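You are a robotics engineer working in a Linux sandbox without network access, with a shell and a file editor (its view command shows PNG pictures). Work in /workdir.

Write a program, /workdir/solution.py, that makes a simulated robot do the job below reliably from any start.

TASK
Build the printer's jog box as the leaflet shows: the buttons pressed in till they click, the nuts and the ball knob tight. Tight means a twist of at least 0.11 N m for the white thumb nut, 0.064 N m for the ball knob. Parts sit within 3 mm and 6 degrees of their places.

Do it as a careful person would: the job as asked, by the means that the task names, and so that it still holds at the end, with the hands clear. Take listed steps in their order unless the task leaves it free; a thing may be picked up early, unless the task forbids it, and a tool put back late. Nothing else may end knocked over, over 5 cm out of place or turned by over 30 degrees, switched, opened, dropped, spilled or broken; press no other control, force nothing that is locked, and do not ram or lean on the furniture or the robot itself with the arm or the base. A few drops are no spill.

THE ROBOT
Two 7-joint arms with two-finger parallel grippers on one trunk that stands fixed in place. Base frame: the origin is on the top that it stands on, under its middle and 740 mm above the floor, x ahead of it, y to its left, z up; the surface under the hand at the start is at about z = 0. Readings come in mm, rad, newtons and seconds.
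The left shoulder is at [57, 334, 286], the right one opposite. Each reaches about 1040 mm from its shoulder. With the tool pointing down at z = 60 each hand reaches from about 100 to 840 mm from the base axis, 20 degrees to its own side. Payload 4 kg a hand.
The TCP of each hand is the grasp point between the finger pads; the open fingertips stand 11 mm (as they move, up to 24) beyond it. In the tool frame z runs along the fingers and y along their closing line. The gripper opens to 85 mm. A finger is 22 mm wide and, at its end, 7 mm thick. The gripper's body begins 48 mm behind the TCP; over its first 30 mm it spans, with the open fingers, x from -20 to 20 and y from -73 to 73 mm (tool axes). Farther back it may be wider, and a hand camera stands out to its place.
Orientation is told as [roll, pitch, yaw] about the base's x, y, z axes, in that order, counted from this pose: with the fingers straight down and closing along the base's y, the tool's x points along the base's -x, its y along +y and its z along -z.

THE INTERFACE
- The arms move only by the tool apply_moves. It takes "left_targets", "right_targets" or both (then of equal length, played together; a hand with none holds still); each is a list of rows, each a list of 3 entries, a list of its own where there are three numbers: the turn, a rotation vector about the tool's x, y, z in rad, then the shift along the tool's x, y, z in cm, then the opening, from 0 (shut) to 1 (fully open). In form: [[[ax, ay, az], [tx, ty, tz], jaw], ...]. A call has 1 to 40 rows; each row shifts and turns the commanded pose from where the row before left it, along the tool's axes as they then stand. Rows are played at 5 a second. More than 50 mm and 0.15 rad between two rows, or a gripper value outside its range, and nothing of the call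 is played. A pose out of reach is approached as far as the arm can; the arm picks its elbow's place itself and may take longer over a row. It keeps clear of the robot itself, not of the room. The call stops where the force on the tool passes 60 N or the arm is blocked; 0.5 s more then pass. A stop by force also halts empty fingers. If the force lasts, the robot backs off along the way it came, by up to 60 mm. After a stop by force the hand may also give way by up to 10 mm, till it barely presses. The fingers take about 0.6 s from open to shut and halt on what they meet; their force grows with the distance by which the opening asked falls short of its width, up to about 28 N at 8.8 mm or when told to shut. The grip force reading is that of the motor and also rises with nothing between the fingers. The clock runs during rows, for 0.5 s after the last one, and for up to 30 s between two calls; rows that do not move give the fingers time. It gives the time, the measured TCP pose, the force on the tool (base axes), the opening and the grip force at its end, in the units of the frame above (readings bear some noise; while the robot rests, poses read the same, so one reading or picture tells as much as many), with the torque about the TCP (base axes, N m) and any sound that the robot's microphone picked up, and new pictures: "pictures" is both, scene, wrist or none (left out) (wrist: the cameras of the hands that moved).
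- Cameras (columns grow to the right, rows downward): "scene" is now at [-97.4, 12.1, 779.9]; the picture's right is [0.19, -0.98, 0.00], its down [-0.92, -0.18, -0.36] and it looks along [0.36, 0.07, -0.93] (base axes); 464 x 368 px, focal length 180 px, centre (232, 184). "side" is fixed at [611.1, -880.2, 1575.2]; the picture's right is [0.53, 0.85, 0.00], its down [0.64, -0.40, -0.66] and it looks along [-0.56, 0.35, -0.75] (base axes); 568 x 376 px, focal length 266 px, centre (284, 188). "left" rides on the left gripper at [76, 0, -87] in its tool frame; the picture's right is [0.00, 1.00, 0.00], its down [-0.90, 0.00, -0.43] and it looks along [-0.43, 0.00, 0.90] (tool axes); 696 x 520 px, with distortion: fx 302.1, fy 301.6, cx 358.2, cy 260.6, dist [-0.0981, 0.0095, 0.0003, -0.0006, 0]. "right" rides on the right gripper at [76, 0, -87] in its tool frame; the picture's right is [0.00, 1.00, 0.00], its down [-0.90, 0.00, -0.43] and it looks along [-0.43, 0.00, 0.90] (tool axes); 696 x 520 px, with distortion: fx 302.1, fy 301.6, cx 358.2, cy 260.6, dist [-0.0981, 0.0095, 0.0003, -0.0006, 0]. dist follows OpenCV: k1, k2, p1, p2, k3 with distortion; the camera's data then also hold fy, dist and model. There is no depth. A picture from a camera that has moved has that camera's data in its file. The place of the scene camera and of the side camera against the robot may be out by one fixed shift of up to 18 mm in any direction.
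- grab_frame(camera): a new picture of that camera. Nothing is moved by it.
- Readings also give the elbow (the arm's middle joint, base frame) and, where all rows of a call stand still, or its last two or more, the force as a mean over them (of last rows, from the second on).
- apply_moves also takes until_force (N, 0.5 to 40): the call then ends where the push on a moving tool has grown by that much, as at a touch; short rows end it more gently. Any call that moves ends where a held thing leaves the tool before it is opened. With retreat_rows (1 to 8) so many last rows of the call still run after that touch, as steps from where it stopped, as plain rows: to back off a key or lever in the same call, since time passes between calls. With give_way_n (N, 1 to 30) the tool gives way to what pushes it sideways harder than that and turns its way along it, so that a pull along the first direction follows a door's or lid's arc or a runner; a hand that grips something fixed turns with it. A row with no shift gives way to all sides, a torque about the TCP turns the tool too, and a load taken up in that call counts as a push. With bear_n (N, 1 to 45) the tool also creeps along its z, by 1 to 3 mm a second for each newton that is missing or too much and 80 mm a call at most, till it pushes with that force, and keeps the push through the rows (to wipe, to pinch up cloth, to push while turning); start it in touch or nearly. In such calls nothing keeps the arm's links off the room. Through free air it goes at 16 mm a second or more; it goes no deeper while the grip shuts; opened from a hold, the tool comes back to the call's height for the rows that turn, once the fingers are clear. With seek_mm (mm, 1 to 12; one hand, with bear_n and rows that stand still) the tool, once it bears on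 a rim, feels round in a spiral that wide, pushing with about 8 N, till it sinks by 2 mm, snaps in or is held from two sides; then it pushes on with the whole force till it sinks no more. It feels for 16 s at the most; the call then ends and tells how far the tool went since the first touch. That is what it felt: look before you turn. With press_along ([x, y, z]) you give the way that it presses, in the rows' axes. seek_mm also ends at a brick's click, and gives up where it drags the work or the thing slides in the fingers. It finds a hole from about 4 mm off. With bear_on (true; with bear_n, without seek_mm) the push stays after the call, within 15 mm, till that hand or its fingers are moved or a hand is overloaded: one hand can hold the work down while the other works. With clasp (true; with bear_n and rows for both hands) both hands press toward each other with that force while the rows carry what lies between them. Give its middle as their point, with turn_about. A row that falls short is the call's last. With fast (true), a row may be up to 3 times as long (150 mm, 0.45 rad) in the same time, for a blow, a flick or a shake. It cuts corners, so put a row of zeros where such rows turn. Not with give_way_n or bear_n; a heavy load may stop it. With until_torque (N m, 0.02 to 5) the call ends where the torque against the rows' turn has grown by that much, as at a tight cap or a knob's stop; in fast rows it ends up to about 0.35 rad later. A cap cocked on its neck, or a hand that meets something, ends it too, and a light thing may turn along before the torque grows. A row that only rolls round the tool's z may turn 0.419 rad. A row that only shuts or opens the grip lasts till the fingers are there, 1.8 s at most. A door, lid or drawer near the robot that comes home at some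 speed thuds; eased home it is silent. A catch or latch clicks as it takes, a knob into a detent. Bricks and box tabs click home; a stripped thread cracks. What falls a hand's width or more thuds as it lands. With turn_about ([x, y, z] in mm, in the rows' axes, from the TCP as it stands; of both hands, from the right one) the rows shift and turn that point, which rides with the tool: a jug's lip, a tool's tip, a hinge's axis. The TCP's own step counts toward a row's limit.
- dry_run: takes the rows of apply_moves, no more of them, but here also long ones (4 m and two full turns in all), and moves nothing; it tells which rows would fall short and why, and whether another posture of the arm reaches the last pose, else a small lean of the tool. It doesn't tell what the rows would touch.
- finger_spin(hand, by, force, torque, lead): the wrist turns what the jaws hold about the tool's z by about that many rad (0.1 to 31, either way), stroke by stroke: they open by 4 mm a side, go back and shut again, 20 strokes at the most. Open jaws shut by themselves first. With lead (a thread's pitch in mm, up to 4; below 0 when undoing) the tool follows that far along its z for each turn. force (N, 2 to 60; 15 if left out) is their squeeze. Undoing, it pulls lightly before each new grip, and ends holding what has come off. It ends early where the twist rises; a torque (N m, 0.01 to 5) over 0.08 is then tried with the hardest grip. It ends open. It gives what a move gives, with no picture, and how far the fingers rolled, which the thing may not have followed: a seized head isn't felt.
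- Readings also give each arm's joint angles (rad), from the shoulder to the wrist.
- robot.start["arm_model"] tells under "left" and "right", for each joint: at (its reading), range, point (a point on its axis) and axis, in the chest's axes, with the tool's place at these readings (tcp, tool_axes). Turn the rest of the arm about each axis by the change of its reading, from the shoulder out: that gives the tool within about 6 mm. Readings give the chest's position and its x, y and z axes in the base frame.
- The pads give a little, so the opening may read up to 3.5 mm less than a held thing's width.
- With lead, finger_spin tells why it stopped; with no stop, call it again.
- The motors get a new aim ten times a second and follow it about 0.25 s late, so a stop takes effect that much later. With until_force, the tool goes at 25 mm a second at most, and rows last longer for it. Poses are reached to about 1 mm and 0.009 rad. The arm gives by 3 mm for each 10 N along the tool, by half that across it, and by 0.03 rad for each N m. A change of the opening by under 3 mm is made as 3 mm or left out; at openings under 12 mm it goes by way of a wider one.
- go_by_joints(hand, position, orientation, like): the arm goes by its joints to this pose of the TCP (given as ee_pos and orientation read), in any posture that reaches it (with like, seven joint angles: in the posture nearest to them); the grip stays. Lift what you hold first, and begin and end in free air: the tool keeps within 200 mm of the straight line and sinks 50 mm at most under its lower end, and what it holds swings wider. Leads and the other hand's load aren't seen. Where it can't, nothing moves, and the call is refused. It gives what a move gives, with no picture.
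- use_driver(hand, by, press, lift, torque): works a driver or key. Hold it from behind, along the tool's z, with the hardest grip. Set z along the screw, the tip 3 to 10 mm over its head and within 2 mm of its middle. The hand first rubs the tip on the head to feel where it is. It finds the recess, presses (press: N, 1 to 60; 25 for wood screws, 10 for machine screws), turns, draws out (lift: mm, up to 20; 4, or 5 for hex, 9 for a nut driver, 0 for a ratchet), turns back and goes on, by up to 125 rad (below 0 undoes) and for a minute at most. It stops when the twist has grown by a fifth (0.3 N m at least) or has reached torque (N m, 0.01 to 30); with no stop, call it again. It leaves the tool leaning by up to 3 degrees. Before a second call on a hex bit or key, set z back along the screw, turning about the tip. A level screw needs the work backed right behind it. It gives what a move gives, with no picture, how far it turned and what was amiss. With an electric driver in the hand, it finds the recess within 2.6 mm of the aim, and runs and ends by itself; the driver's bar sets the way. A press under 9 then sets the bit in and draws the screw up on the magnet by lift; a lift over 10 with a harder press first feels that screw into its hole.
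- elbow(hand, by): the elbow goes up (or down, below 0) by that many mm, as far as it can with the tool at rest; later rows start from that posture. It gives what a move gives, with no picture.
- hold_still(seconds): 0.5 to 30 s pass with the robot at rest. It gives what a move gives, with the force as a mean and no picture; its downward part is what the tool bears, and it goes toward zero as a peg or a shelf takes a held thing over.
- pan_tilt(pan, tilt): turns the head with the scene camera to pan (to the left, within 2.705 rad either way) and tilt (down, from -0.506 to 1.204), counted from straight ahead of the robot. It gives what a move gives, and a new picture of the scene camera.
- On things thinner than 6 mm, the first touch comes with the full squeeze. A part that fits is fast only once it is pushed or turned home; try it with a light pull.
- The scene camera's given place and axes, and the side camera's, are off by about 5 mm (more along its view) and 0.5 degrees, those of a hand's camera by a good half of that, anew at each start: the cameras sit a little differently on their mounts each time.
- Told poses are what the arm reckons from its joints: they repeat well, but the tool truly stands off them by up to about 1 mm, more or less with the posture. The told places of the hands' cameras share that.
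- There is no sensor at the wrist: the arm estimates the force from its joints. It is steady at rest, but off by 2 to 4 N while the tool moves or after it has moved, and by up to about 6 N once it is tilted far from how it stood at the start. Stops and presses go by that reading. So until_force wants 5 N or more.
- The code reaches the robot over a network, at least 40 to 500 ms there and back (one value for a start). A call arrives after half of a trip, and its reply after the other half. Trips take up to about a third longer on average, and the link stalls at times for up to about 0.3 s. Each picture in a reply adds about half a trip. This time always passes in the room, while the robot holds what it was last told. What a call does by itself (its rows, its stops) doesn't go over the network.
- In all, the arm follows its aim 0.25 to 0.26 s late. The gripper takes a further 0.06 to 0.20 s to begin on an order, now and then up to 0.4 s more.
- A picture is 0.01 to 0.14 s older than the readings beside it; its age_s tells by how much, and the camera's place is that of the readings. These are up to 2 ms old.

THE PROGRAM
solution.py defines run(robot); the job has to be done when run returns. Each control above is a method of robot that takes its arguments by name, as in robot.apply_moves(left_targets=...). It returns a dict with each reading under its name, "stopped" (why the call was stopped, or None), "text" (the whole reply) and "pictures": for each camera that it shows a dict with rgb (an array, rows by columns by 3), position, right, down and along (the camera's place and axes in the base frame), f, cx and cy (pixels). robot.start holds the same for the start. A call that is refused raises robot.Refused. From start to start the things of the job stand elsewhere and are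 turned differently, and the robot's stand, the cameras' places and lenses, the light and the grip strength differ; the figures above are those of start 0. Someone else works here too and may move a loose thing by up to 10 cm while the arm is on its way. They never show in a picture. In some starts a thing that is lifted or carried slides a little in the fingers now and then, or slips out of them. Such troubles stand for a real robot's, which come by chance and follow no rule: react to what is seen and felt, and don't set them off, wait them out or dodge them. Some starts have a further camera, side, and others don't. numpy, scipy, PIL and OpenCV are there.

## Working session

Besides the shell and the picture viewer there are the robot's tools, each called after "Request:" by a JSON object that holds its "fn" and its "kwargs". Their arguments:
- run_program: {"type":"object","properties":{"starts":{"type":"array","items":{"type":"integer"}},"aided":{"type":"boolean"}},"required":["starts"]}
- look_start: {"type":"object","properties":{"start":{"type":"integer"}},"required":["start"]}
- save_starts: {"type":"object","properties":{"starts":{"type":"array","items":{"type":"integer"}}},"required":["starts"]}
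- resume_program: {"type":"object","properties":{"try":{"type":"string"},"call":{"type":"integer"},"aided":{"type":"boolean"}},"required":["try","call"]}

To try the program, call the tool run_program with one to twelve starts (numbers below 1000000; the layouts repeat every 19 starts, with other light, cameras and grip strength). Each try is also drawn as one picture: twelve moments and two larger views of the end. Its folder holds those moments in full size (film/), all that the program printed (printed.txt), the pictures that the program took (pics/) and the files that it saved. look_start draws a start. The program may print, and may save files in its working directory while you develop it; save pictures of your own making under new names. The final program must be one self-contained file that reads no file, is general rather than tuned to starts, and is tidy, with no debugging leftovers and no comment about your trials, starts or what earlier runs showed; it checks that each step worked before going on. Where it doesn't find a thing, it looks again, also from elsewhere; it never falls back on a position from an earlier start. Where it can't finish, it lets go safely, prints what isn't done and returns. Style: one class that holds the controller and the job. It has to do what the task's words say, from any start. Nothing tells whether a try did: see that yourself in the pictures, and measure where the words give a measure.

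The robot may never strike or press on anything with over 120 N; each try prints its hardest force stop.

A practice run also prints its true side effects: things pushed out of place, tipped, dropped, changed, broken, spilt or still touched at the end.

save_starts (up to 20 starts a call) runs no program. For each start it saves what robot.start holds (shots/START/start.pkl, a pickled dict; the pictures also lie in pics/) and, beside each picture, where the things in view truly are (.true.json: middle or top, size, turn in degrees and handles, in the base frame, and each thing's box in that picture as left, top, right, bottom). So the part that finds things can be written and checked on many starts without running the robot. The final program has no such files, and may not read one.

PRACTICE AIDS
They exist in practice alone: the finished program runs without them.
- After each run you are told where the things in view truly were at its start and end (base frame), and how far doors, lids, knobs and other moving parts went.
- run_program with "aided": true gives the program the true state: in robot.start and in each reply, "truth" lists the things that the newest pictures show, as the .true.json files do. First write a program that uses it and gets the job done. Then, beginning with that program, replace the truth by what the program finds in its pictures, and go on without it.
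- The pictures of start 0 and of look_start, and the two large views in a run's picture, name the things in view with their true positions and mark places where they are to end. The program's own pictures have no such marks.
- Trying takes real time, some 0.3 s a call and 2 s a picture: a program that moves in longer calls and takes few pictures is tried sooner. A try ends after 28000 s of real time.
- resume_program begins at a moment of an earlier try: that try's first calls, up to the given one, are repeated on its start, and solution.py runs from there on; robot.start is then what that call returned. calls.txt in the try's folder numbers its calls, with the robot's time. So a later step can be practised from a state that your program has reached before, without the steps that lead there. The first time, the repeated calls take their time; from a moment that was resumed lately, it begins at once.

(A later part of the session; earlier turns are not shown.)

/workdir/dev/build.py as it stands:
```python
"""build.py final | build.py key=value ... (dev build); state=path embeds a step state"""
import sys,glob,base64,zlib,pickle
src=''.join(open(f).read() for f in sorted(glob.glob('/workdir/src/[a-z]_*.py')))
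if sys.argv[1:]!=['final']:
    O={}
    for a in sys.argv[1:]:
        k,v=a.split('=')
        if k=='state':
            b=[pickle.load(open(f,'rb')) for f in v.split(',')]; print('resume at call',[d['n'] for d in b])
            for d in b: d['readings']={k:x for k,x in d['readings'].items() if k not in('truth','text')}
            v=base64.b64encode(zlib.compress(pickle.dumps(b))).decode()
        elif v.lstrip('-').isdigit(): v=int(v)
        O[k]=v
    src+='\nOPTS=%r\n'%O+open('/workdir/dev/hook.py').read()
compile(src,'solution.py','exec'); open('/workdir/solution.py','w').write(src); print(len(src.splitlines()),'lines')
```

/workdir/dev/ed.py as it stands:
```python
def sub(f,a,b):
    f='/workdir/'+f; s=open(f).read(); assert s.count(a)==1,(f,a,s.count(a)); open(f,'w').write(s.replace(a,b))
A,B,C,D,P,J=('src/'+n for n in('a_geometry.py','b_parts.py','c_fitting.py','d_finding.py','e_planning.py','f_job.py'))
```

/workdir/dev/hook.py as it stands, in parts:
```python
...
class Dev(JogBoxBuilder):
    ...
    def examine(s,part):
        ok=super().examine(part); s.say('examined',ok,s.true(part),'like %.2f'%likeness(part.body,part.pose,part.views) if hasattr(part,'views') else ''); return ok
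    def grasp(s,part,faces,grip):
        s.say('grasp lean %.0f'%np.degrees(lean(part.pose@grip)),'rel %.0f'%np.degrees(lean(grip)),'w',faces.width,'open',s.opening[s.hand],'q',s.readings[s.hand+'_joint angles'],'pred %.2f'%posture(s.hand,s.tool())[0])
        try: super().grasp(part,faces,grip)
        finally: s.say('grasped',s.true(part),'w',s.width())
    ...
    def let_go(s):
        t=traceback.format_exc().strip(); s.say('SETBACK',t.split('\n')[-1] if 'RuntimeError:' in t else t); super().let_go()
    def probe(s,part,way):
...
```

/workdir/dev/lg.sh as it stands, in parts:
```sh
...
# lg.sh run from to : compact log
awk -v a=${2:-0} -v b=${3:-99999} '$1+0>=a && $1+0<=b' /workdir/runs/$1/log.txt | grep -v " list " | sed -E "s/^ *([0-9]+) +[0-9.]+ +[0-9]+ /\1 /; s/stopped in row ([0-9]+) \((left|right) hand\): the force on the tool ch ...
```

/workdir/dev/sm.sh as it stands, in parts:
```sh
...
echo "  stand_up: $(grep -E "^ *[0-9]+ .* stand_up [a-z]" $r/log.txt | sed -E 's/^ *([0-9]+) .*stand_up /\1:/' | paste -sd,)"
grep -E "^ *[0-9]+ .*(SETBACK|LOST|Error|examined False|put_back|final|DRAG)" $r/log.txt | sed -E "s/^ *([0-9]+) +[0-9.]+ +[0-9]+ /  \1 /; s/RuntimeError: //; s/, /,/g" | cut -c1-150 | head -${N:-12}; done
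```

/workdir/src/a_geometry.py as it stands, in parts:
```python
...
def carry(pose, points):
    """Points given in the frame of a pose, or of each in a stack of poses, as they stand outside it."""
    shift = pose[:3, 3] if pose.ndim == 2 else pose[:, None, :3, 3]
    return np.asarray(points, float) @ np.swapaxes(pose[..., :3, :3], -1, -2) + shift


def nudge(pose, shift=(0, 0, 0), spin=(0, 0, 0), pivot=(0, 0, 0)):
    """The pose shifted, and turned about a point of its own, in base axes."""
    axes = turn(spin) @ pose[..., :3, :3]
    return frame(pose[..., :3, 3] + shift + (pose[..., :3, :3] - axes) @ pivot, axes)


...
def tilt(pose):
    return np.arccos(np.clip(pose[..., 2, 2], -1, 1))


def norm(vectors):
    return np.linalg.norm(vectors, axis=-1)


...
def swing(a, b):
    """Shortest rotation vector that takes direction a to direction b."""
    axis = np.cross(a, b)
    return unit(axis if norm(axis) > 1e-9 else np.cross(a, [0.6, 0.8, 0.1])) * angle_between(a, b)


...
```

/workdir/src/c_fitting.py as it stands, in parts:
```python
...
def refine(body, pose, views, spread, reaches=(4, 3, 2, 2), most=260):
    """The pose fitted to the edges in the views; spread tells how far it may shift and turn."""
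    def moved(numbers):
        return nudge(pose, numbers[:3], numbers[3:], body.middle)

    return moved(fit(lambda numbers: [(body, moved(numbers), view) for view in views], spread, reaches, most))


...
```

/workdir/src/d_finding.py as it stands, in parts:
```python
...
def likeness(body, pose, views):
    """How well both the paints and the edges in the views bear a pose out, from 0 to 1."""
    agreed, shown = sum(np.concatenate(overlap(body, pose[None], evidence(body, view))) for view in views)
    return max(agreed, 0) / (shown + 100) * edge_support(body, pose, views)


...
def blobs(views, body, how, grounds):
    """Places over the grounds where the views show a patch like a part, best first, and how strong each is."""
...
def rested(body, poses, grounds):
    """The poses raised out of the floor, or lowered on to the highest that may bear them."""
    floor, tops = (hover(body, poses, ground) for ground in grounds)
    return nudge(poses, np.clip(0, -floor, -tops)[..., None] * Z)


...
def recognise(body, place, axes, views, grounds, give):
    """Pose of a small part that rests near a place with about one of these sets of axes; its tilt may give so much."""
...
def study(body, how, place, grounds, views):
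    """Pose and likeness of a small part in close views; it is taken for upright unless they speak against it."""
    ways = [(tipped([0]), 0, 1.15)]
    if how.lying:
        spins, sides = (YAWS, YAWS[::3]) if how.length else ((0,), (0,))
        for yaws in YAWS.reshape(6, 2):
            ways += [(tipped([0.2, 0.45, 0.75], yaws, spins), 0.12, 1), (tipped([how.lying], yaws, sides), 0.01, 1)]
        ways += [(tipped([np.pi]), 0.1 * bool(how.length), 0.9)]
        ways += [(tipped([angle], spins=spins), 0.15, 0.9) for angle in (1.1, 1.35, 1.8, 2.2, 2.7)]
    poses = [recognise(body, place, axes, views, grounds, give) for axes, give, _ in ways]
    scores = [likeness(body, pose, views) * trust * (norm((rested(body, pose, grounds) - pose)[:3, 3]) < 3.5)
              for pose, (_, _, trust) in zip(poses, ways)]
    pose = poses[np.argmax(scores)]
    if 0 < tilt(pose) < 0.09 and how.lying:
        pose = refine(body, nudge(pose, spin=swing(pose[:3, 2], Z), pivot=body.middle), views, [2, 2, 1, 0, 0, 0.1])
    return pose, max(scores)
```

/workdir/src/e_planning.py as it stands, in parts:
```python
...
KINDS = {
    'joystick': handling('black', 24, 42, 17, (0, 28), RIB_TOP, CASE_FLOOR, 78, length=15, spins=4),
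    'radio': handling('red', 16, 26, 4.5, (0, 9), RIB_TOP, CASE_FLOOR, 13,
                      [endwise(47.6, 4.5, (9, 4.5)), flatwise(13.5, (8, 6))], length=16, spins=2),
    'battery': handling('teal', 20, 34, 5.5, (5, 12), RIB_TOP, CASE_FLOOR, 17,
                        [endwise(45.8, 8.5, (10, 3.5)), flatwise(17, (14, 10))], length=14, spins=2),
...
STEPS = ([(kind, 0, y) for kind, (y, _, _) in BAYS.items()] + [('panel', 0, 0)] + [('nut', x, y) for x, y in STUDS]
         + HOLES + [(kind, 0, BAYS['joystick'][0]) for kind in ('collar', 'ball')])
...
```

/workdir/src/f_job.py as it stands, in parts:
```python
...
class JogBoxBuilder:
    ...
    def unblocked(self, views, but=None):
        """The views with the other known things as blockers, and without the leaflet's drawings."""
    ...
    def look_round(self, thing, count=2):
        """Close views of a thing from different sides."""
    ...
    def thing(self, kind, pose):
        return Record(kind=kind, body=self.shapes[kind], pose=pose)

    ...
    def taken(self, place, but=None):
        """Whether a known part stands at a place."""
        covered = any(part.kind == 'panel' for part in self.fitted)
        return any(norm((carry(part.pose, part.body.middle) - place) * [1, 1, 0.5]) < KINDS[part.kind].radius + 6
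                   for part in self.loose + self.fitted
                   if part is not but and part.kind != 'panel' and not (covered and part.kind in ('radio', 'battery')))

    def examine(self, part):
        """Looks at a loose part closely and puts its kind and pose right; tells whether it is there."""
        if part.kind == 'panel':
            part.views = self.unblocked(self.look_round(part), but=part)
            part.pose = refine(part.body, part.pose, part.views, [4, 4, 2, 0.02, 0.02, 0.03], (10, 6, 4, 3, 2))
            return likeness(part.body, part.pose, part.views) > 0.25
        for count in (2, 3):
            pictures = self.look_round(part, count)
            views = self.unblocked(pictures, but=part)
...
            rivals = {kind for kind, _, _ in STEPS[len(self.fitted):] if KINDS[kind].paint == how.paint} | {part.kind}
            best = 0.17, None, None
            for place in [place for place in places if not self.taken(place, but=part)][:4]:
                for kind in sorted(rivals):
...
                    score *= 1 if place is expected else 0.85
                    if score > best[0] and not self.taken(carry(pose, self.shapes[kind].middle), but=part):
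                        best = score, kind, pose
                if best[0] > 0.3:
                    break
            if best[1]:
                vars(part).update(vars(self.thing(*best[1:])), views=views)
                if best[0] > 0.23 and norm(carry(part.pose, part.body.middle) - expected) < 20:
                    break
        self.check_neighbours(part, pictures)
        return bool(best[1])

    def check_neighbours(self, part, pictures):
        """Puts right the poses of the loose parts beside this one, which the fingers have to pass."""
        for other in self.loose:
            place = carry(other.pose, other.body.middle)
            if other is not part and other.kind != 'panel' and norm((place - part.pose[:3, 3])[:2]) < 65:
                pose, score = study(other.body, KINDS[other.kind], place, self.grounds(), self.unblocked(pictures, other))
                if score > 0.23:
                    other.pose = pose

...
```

View /tmp/a.png

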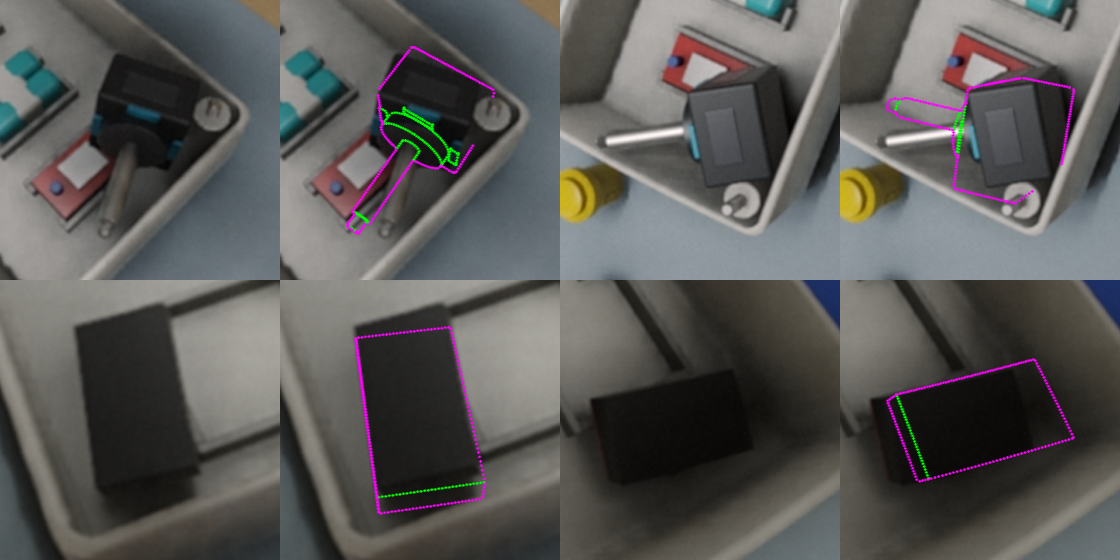

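```bash
cd /workdir/dev; python - <<'E'
from ed import *
s=open('/workdir/'+D).read()
a=s.index('    poses = [recognise(body, place, axes, views, grounds, give)')
s=s[:a]+'''
    def rated(pose, trust):
        return likeness(body, pose, views) * trust * (norm((rested(body, pose, grounds) - pose)[:3, 3]) < 3.5), pose, trust

    found = [rated(recognise(body, place, axes, views, grounds, give), trust) for axes, give, trust in ways]
    score, pose, trust = max(found, key=lambda entry: entry[0])
    if how.length and tilt(pose) > 0 and 0.08 < score < 0.45:
        for jolt in np.random.default_rng(0).normal(size=(24, 6)) * [3, 3, 3, 0.15, 0.15, 0.15]:
            trial = refine(body, nudge(pose, jolt[:3], jolt[3:], body.middle), views, [4, 4, 4, 0.2, 0.2, 0.2], (12, 8, 5, 3, 2))
            score, pose, trust = max((score, pose, trust), rated(trial, trust), key=lambda entry: entry[0])
    if 0 < tilt(pose) < 0.09 and how.lying:
        pose = refine(body, nudge(pose, spin=swing(pose[:3, 2], Z), pivot=body.middle), views, [2, 2, 1, 0, 0, 0.1])
    return pose, score
'''
open('/workdir/'+D,'w').write(s)
s=open('/workdir/'+J).read()
a=s.index('        for count in (2, 3):'); b=s.index('    def check_neighbours(')
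s=s[:a]+'''        there = False
        for count in (2, 3):
            pictures, expected = self.look_round(part, count), carry(part.pose, part.body.middle)
            views = self.unblocked(pictures, but=part)
            score, kind, pose = self.pick_out(part, views)
            if score > 0.17:
                vars(part).update(vars(self.thing(kind, pose)), views=views)
                self.check_neighbours(part, pictures)
                there = score > 0.23 or count == 3
                if there and norm(carry(part.pose, part.body.middle) - expected) < 20 + 25 * (score > 0.33):
                    break
        return there

    def pick_out(self, part, views):
        """What close views show where a part is expected, or round about: likeness, kind and pose."""
        how, grounds, expected = KINDS[part.kind], self.grounds(), carry(part.pose, part.body.middle)
        places, strengths = blobs(views, part.body, how, grounds)
        places = [expected] + [place for place in places[strengths > 0.1] if 8 < norm((place - expected)[:2]) < 140]
        rivals = {kind for kind, _, _ in STEPS[len(self.fitted):] if KINDS[kind].paint == how.paint} | {part.kind}
        best = 0, None, None
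        for place in [place for place in places if not self.taken(place, but=part)][:4]:
            for kind in sorted(rivals):
                pose, score = study(self.shapes[kind], KINDS[kind], place, grounds, views)
                score *= (1 if place is expected else 0.85) * (1 if kind == part.kind else 0.9)
                if score > best[0] and not self.taken(carry(pose, self.shapes[kind].middle), but=part):
                    best = score, kind, pose
            if best[0] > 0.3:
                break
        return best

'''+s[b:]
open('/workdir/'+J,'w').write(s)
E
time python k11.py
```

```text
37   111 radio    T off  56 rel [-21 -58  19]    d [0 0 0]        tilt   0/  0 like 0.41 [2, 3] 37s 
39   154 battery  T off   1 rel [  67 -176    9] d [-1 -1 -2]     tilt   0/  0 like 0.41 [2] 5s 
39   177 battery  T off   7 rel [  0 -15  18]    d [-1 -1  0]     tilt  18/ 19 like 0.28 [2] 19s 
56   111 radio    T off   6 rel [-35 -58  18]    d [1 0 1]        tilt  75/ 74 like 0.38 [2] 11s 
0    130 radio    T off  43 rel [-62 -98  53]    d [1 0 1]        tilt   0/  0 like 0.49 [2, 3] 33s 
39   114 radio    T off  12 rel [18 -4 17]       d [ 0 -1  1]     tilt  16/ 15 like 0.39 [2] 11s 
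39   151 radio    T off   6 rel [ 16 -48  19]    d [ 0 -1  0]     tilt   0/  0 like 0.42 [2] 12s 
39   168 radio    T off   0 rel [-23 -54  19]    d [ 0 -1  0]     tilt   0/  0 like 0.42 [2] 9s 
39   253 battery  T off   6 rel [22 19 19]       d [ 0 -2  0]     tilt  19/ 18 like 0.31 [2] 7s 
39   294 battery  T off   4 rel [-16  -3  21]    d [ 0 -1 -1]     tilt   0/  0 like 0.37 [2] 9s 
39   341 joystick T off   1 rel [-48 276  39]    d [0 0 0]        tilt   0/  0 like 0.37 [2] 11s 
39   394 joystick T off  23 rel [ 13 -81  38]    d [-1 -1 -1]     tilt  76/ 76 like 0.26 [2] 28s 
39   442 joystick T off  10 rel [ 27 -54  37]    d [ 0 -1  0]     tilt  73/ 74 like 0.45 [2] 15s 
39   496 joystick T off  11 rel [-31  56  49]    d [-1  0  1]     tilt  13/ 13 like 0.32 [2] 14s 
39   524 joystick T off  13 rel [  55 -170   21] d [ 0 -2 -1]     tilt  90/ 90 like 0.38 [2] 12s 
42   109 radio    T off  29 rel [-14 -62  15]    d [ 1  0 -1]     tilt 180/180 like 0.44 [2] 12s 
5    113 radio    T off  45 rel [ 45 -76  30]    d [ 0 -2  1]     tilt 112/112 like 0.49 [2, 3] 36s 
56   114 radio    T off  80 rel [ 42 -38  11]    d [ 0 -1  1]     tilt   0/  0 like 0.36 [2, 3] 35s 
56  1668 battery  T off  71 rel [-14  19  21]    d [0 0 0]        tilt   0/180 like 0.36 [2, 3] 20s 
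56  1689 battery  T off   8 rel [ 0 -5 17]       d [ 0  0 -1]     tilt  15/165 like 0.38 [2] 7s 
56  1768 joystick T off   5 rel [  44 -192   39] d [ 0 -1  0]     tilt   0/  0 like 0.37 [2] 12s 
8     98 radio    T off  11 rel [34 64 13]       d [1 0 0]        tilt 173/167 like 0.57 [2] 12s 
8    227 radio    T off  16 rel [43 28 11]       d [ 0 -1  1]     tilt   0/  0 like 0.27 [2] 12s 
real	3m20.005s
user	6m18.082s
sys	0m3.030s
```

```bash
cd /workdir; f(){ grep -E "DROPPED|examined|DRAG|SETBACK|grasp lean|ENTER|press |LOST|STEP" runs/018_start$1/log.txt | grep -v "stop button" | awk -v a=$2 -v b=$3 '$1>=a && $1<=b' | sed -E "s/^ *([0-9]+) +[0-9.]+ +[0-9]+ /\1 /; s/, /,/g; s/ low [0-9.-]+//; s/ q \[.*//; s/RuntimeError: //; s/examined /ex /; s/ yaw [-0-9.]+//g; s/TRUE //; s/grasp lean/G/" | cut -c1-110; }; f 39 90 600 | paste -sd'\n' | head -70
```

```text
99 l DROPPED radio at [30.1,-5.4]
114 l ex True radio [356.9,93.8,26.4] tilt 14 | d[-1.1,-1.2,1.4] tilt 15 z[12.0,39.0] like 0.44
117 l G 26 rel 40 w 26 open 40
134 l ex True radio [405.2,-77.1,15.9] tilt 0 | d[0.2,-1.1,0.9] tilt 0 z[8.0,22.0] like 0.48
137 l G 0 rel 0 w 26 open 40
145 l DROPPED radio at [13.5,-44.5]
151 l ex True radio [355.7,50.1,27.2] tilt 0 | d[-0.3,-0.9,0.2] tilt 0 z[20.0,34.0] like 0.50
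154 l G 0 rel 0 w 26 open 40
162 l DROPPED radio at [-23.2,-54.2]
162 l ==== STEP 0 radio
168 l ex True radio [317.1,44.4,27.2] tilt 0 | d[0.1,-0.6,0.2] tilt 0 z[20.0,34.0] like 0.50
171 l G 0 rel 0 w 26 open 40
189 l ENTER radio True pecks 1
195 l press radio 0.4 False
201 l ex True battery [185.2,305.8,13.6] tilt 15 | d[-0.8,-1.2,-0.4] tilt 15 z[0.0,29.0] like 0.42
204 l G 25 rel 40 w 34 open 48
224 l ex True battery [407.4,-75.5,16.3] tilt 0 | d[0.4,-1.5,-0.7] tilt 0 z[8.0,25.0] like 0.46
227 l G 0 rel 0 w 34 open 48
238 l DROPPED battery at [21.6,13.4]
253 l ex True battery [362.2,116.7,27.3] tilt 18 | d[1.2,-1.3,0.3] tilt 18 z[12.0,43.0] like 0.38
256 l G 16 rel 10 w 34 open 48
273 l ex True battery [405.8,-76.9,16.6] tilt 0 | d[-0.2,-0.9,-0.4] tilt 0 z[8.0,25.0] like 0.45
276 l G 0 rel 0 w 34 open 48
288 l DROPPED battery at [-17.0,-1.2]
288 l ==== STEP 1 battery
294 l ex True battery [323.4,94.7,28.3] tilt 0 | d[0.4,-1.3,-0.7] tilt 0 z[20.0,37.0] like 0.43
297 l G 0 rel 0 w 34 open 48
313 l ENTER battery True pecks 1
319 l press battery -0.1 False
325 l ex True joystick [290.1,374.2,47.0] tilt 0 | d[0.1,-0.8,0.0] tilt 0 z[8.0,86.0] like 0.45
328 l G 10 rel 10 w 42 open 56
333 l SETBACK the part slipped out of the fingers
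341 l ex True joystick [292.2,375.0,46.9] tilt 0 | d[0.2,-0.0,-0.1] tilt 0 z[8.0,86.0] like 0.37
344 l G 10 rel 10 w 42 open 56
364 l ex True joystick [405.6,-76.7,47.2] tilt 0 | d[-0.4,-0.7,0.2] tilt 0 z[8.0,86.0] like 0.43
367 l G 0 rel 0 w 42 open 56
379 l DROPPED joystick at [32.6,-62.7]
394 l ex True joystick [358.7,14.0,40.7] tilt 90 | d[5.7,-4.0,-5.3] tilt 76 z[14.0,78.0] like 0.20
394 l DRAG joystick [358.7,14.0,40.7] tilt 90 | d[5.7,-4.0,-5.3] tilt 76 z[14.0,78.0]
415 l ex True joystick [366.9,45.0,52.5] tilt 57 | d[0.9,0.0,3.5] tilt 64 z[13.0,85.0] like 0.35
418 l G 37 rel 20 w 42 open 49
425 l SETBACK the part slipped out of the fingers
442 l ex True joystick [368.1,38.7,39.7] tilt 82 | d[1.1,-6.3,-5.3] tilt 74 z[14.0,76.0] like 0.22
445 l G 44 rel 42 w 42 open 49
446 l SETBACK the part is no longer there
453 l ex True joystick [366.5,44.1,44.6] tilt 75 | d[-0.5,-0.9,-0.4] tilt 74 z[14.0,76.0] like 0.31
456 l G 45 rel 30 w 42 open 49
476 l ex True joystick [406.3,-75.9,47.7] tilt 0 | d[0.3,-0.9,0.7] tilt 0 z[8.0,86.0] like 0.25
479 l G 0 rel 0 w 42 open 56
490 l DROPPED joystick at [-13.9,59.4]
490 l ==== STEP 2 joystick
496 l ex True joystick [308.4,154.8,57.6] tilt 12 | d[-0.6,-0.2,0.6] tilt 13 z[13.0,101.0] like 0.38
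499 l G 27 rel 30 w 42 open 56
507 l SETBACK the part slipped out of the fingers
524 l ex True joystick [395.0,-72.3,28.8] tilt 90 | d[-0.0,-1.3,-0.2] tilt 90 z[8.0,50.0] like 0.45
527 l G 30 rel 60 w 42 open 56
544 l ex True joystick [448.7,-187.1,47.9] tilt 0 | d[-0.3,-1.1,0.9] tilt 0 z[8.0,86.0] like 0.39
547 l G 0 rel 0 w 42 open 56
566 l ENTER joystick True pecks 1
572 l press joystick -0.5 False
```

```bash
cd /workdir; f(){ grep -E "DROPPED|examined|DRAG|SETBACK|grasp|ENTER|press |LOST|STEP|stopped" runs/018_start$1/log.txt | grep -v "stop button" | awk -v a=$2 -v b=$3 '$1>=a && $1<=b' | sed -E "s/^ *([0-9]+) +[0-9.]+ +[0-9]+ /\1 /; s/, /,/g; s/ low [0-9.-]+//; s/ q \[.*//; s/RuntimeError: //; s/examined /ex /; s/ yaw [-0-9.]+//g; s/TRUE //; s/grasp lean/G/; s/stopped in row//; s/\{'until_force': ([0-9]+)\}/uf\1/; s/\((left|right) hand\): the //" | cut -c1-135; }; f 39 328 333; f 39 418 425; f 39 499 507; echo; f 56 1660 2300 | grep -v "force on the tool" | head -50
```

```text
328 l G 10 rel 10 w 42 open 56
333 l mv 5 {} [295.5,376.5,70.3] [-0.004,-0.178,-2.657] F [-0.4,0.8,-0.2] w 23.3  5 held thing left the tool; the commanded p
333 l grasped joystick [291.5,374.4,47.1] tilt 0 | d[0.5,-1.6,0.1] tilt 0 z[8.0,86.0] w 23.3
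333 l SETBACK the part slipped out of the fingers
418 l G 37 rel 20 w 42 open 49
425 l mv 5 {} [366.7,45.2,81.6] [0.017,0.656,-3.096] F [0.9,3.4,0.6] w 21.6  5 held thing left the tool; the commanded p
425 l grasped joystick [361.6,44.9,50.0] tilt 58 | d[-5.4,-0.1,5.0] tilt 73 z[14.0,77.0] w 21.6
425 l SETBACK the part slipped out of the fingers
499 l G 27 rel 30 w 42 open 56
505 l grasped joystick [308.1,154.6,57.3] tilt 13 | d[-0.9,-13.4,1.3] tilt 35 z[12.0,100.0] w 42.7
507 l mv 20 {} [387.9,-78.2,111.3] [-0.014,-0.52,1.129] F [-1.7,1.7,0.8] w 0.0  13 held thing left the tool; the commanded 
507 l SETBACK the part slipped out of the fingers

1668 r ex True battery [276.4,67.8,28.6] tilt 0 | d[0.4,-0.2,-0.4] tilt 180 z[20.0,37.0] like 0.43
1671 r G 0 rel 0 w 34 open 48
1680 r grasped battery [276.3,67.8,28.6] tilt 0 | d[-0.7,0.8,-22.4] tilt 180 z[43.0,60.0] w 33.9
1683 r DROPPED battery at [1.4,3.5]
1683 r ==== STEP 1 battery
1689 r ex True battery [290.6,43.8,28.7] tilt 13 | d[0.6,-0.2,3.7] tilt 165 z[12.0,37.0] like 0.29
1692 r G 13 rel 0 w 34 open 48
1700 r grasped battery [290.5,43.7,28.8] tilt 13 | d[0.5,15.7,8.8] tilt 180 z[12.0,29.0] w 0.0
1700 r SETBACK the fingers did not close on the part
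1710 r press battery -0.6 False
1715 r press battery -0.5 False
1723 l ex True joystick [49.8,233.0,39.3] tilt 0 | d[-0.2,0.0,0.3] tilt 0 z[0.0,78.0] like 0.41
1728 r G 10 rel 10 w 42 open 56
1737 r grasped joystick [50.2,232.9,39.3] tilt 0 | d[1.2,0.9,-21.7] tilt 0 z[22.0,100.0] w 42.0
1748 r ex True joystick [329.9,-151.6,47.0] tilt 0 | d[-0.1,-0.6,-0.0] tilt 0 z[8.0,86.0] like 0.38
1751 r G 0 rel 0 w 42 open 56
1758 r grasped joystick [329.7,-151.6,47.0] tilt 0 | d[-0.3,-0.6,-23.0] tilt 0 z[31.0,109.0] w 42.0
1760 r mv 13 {} [328.7,-151.8,118.0] [0.005,0.0,-1.578] F [0.5,1.7,-1.6] w 17.7  5 held thing left the tool; the commanded 
1760 r SETBACK the part slipped out of the fingers
1768 r ex True joystick [333.9,-153.0,47.2] tilt 0 | d[-0.1,-1.0,0.2] tilt 0 z[8.0,86.0] like 0.38
1771 r G 0 rel 0 w 42 open 56
1776 r grasped joystick [334.0,-153.0,47.2] tilt 0 | d[1.0,-1.0,-22.8] tilt 0 z[31.0,109.0] w 42.0
1779 r DROPPED joystick at [4.5,-66.3]
1794 r ex False collar [274.8,-1.8,34.7] tilt 0 like 0.19
1809 r ex True black button [224.2,-293.0,23.0] tilt 0 | d[0.2,-1.0,1.0] tilt 0 z[8.0,37.0] like 0.40
1815 r ex True collar [430.9,-293.6,14.1] tilt 0 | d[-0.1,-0.6,0.1] tilt 0 z[8.0,20.0] like 0.55
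1821 r ex True black button [296.4,-334.8,14.5] tilt 0 | d[0.4,-0.8,0.5] tilt 0 z[0.0,29.0] like 0.46
1862 l ex False collar [-8.0,16.5,5.8] tilt 0 | d[-439.0,309.5,-8.2] tilt 0 z[8.0,20.0] like 0.19
1870 r ex True collar [430.9,-293.7,14.4] tilt 0 | d[-0.1,-0.7,0.4] tilt 0 z[8.0,20.0] like 0.56
1876 r ex True black button [224.1,-293.5,22.5] tilt 0 | d[0.1,-1.5,0.5] tilt 0 z[8.0,37.0] like 0.45
1882 r ex True black button [296.8,-334.6,15.3] tilt 0 | d[0.8,-0.6,1.3] tilt 0 z[0.0,29.0] like 0.40
1929 l ex False joystick [11.4,3.1,26.9] tilt 96 | d[-232.6,-1.9,-26.1] tilt 70 z[13.0,93.0] 
1937 r ex True black button [223.7,-293.6,22.5] tilt 0 | d[-0.3,-1.6,0.5] tilt 0 z[8.0,37.0] like 0.45
1943 r ex True black button [296.7,-334.8,14.9] tilt 0 | d[0.7,-0.8,0.9] tilt 0 z[0.0,29.0] like 0.41
1949 r ex True collar [430.9,-293.4,13.7] tilt 0 | d[-0.1,-0.4,-0.3] tilt 0 z[8.0,20.0] like 0.48
1990 l ex False black button [-0.9,-0.2,18.1] tilt 47 | d[-224.9,291.8,-3.9] tilt 0 z[8.0,37.0] like 0.19
1998 r ex True collar [430.8,-293.6,14.2] tilt 0 | d[-0.2,-0.6,0.2] tilt 0 z[8.0,20.0] like 0.51
2004 r ex True black button [223.9,-293.4,22.5] tilt 0 | d[-0.1,-1.4,0.5] tilt 0 z[8.0,37.0] like 0.42
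2010 r ex True black button [296.1,-334.7,14.5] tilt 0 | d[0.1,-0.7,0.5] tilt 0 z[0.0,29.0] like 0.44
2010 r SETBACK the part is nowhere to be seen
2017 r ex True black button [296.5,-334.7,14.7] tilt 0 | d[0.5,-0.7,0.7] tilt 0 z[0.0,29.0] like 0.43
2023 r ex True collar [431.1,-293.7,14.3] tilt 0 | d[0.1,-0.7,0.3] tilt 0 z[8.0,20.0] like 0.56
2029 r ex True black button [223.8,-293.5,22.5] tilt 0 | d[-0.2,-1.5,0.5] tilt 0 z[8.0,37.0] like 0.42
2070 l ex False collar [5.2,20.9,5.7] tilt 0 | d[-425.8,313.9,-8.3] tilt 0 z[8.0,20.0] like 0.18
2078 r ex True collar [431.1,-293.6,14.2] tilt 0 | d[0.1,-0.6,0.2] tilt 0 z[8.0,20.0] like 0.56
2084 r ex True black button [224.0,-293.3,22.5] tilt 0 | d[0.0,-1.3,0.5] tilt 0 z[8.0,37.0] like 0.44
2090 r ex True black button [296.8,-334.6,14.7] tilt 0 | d[0.8,-0.6,0.7] tilt 0 z[0.0,29.0] like 0.43
2137 l ex False black button [-11.0,11.0,14.8] tilt 6 | d[-235.0,303.0,-7.2] tilt 0 z[8.0,37.0] like 0.26
2145 r ex True black button [223.7,-293.5,22.5] tilt 0 | d[-0.3,-1.5,0.5] tilt 0 z[8.0,37.0] like 0.47
2151 r ex True black button [296.9,-334.8,15.0] tilt 0 | d[0.9,-0.8,1.0] tilt 0 z[0.0,29.0] like 0.42
```

```bash
cd /workdir; wc -l src/*.py dev/hook.py dev/build.py
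```

```text
   200 src/a_geometry.py
   137 src/b_parts.py
   229 src/c_fitting.py
   169 src/d_finding.py
   254 src/e_planning.py
   776 src/f_job.py
   146 dev/hook.py
    15 dev/build.py
  1926 total
```

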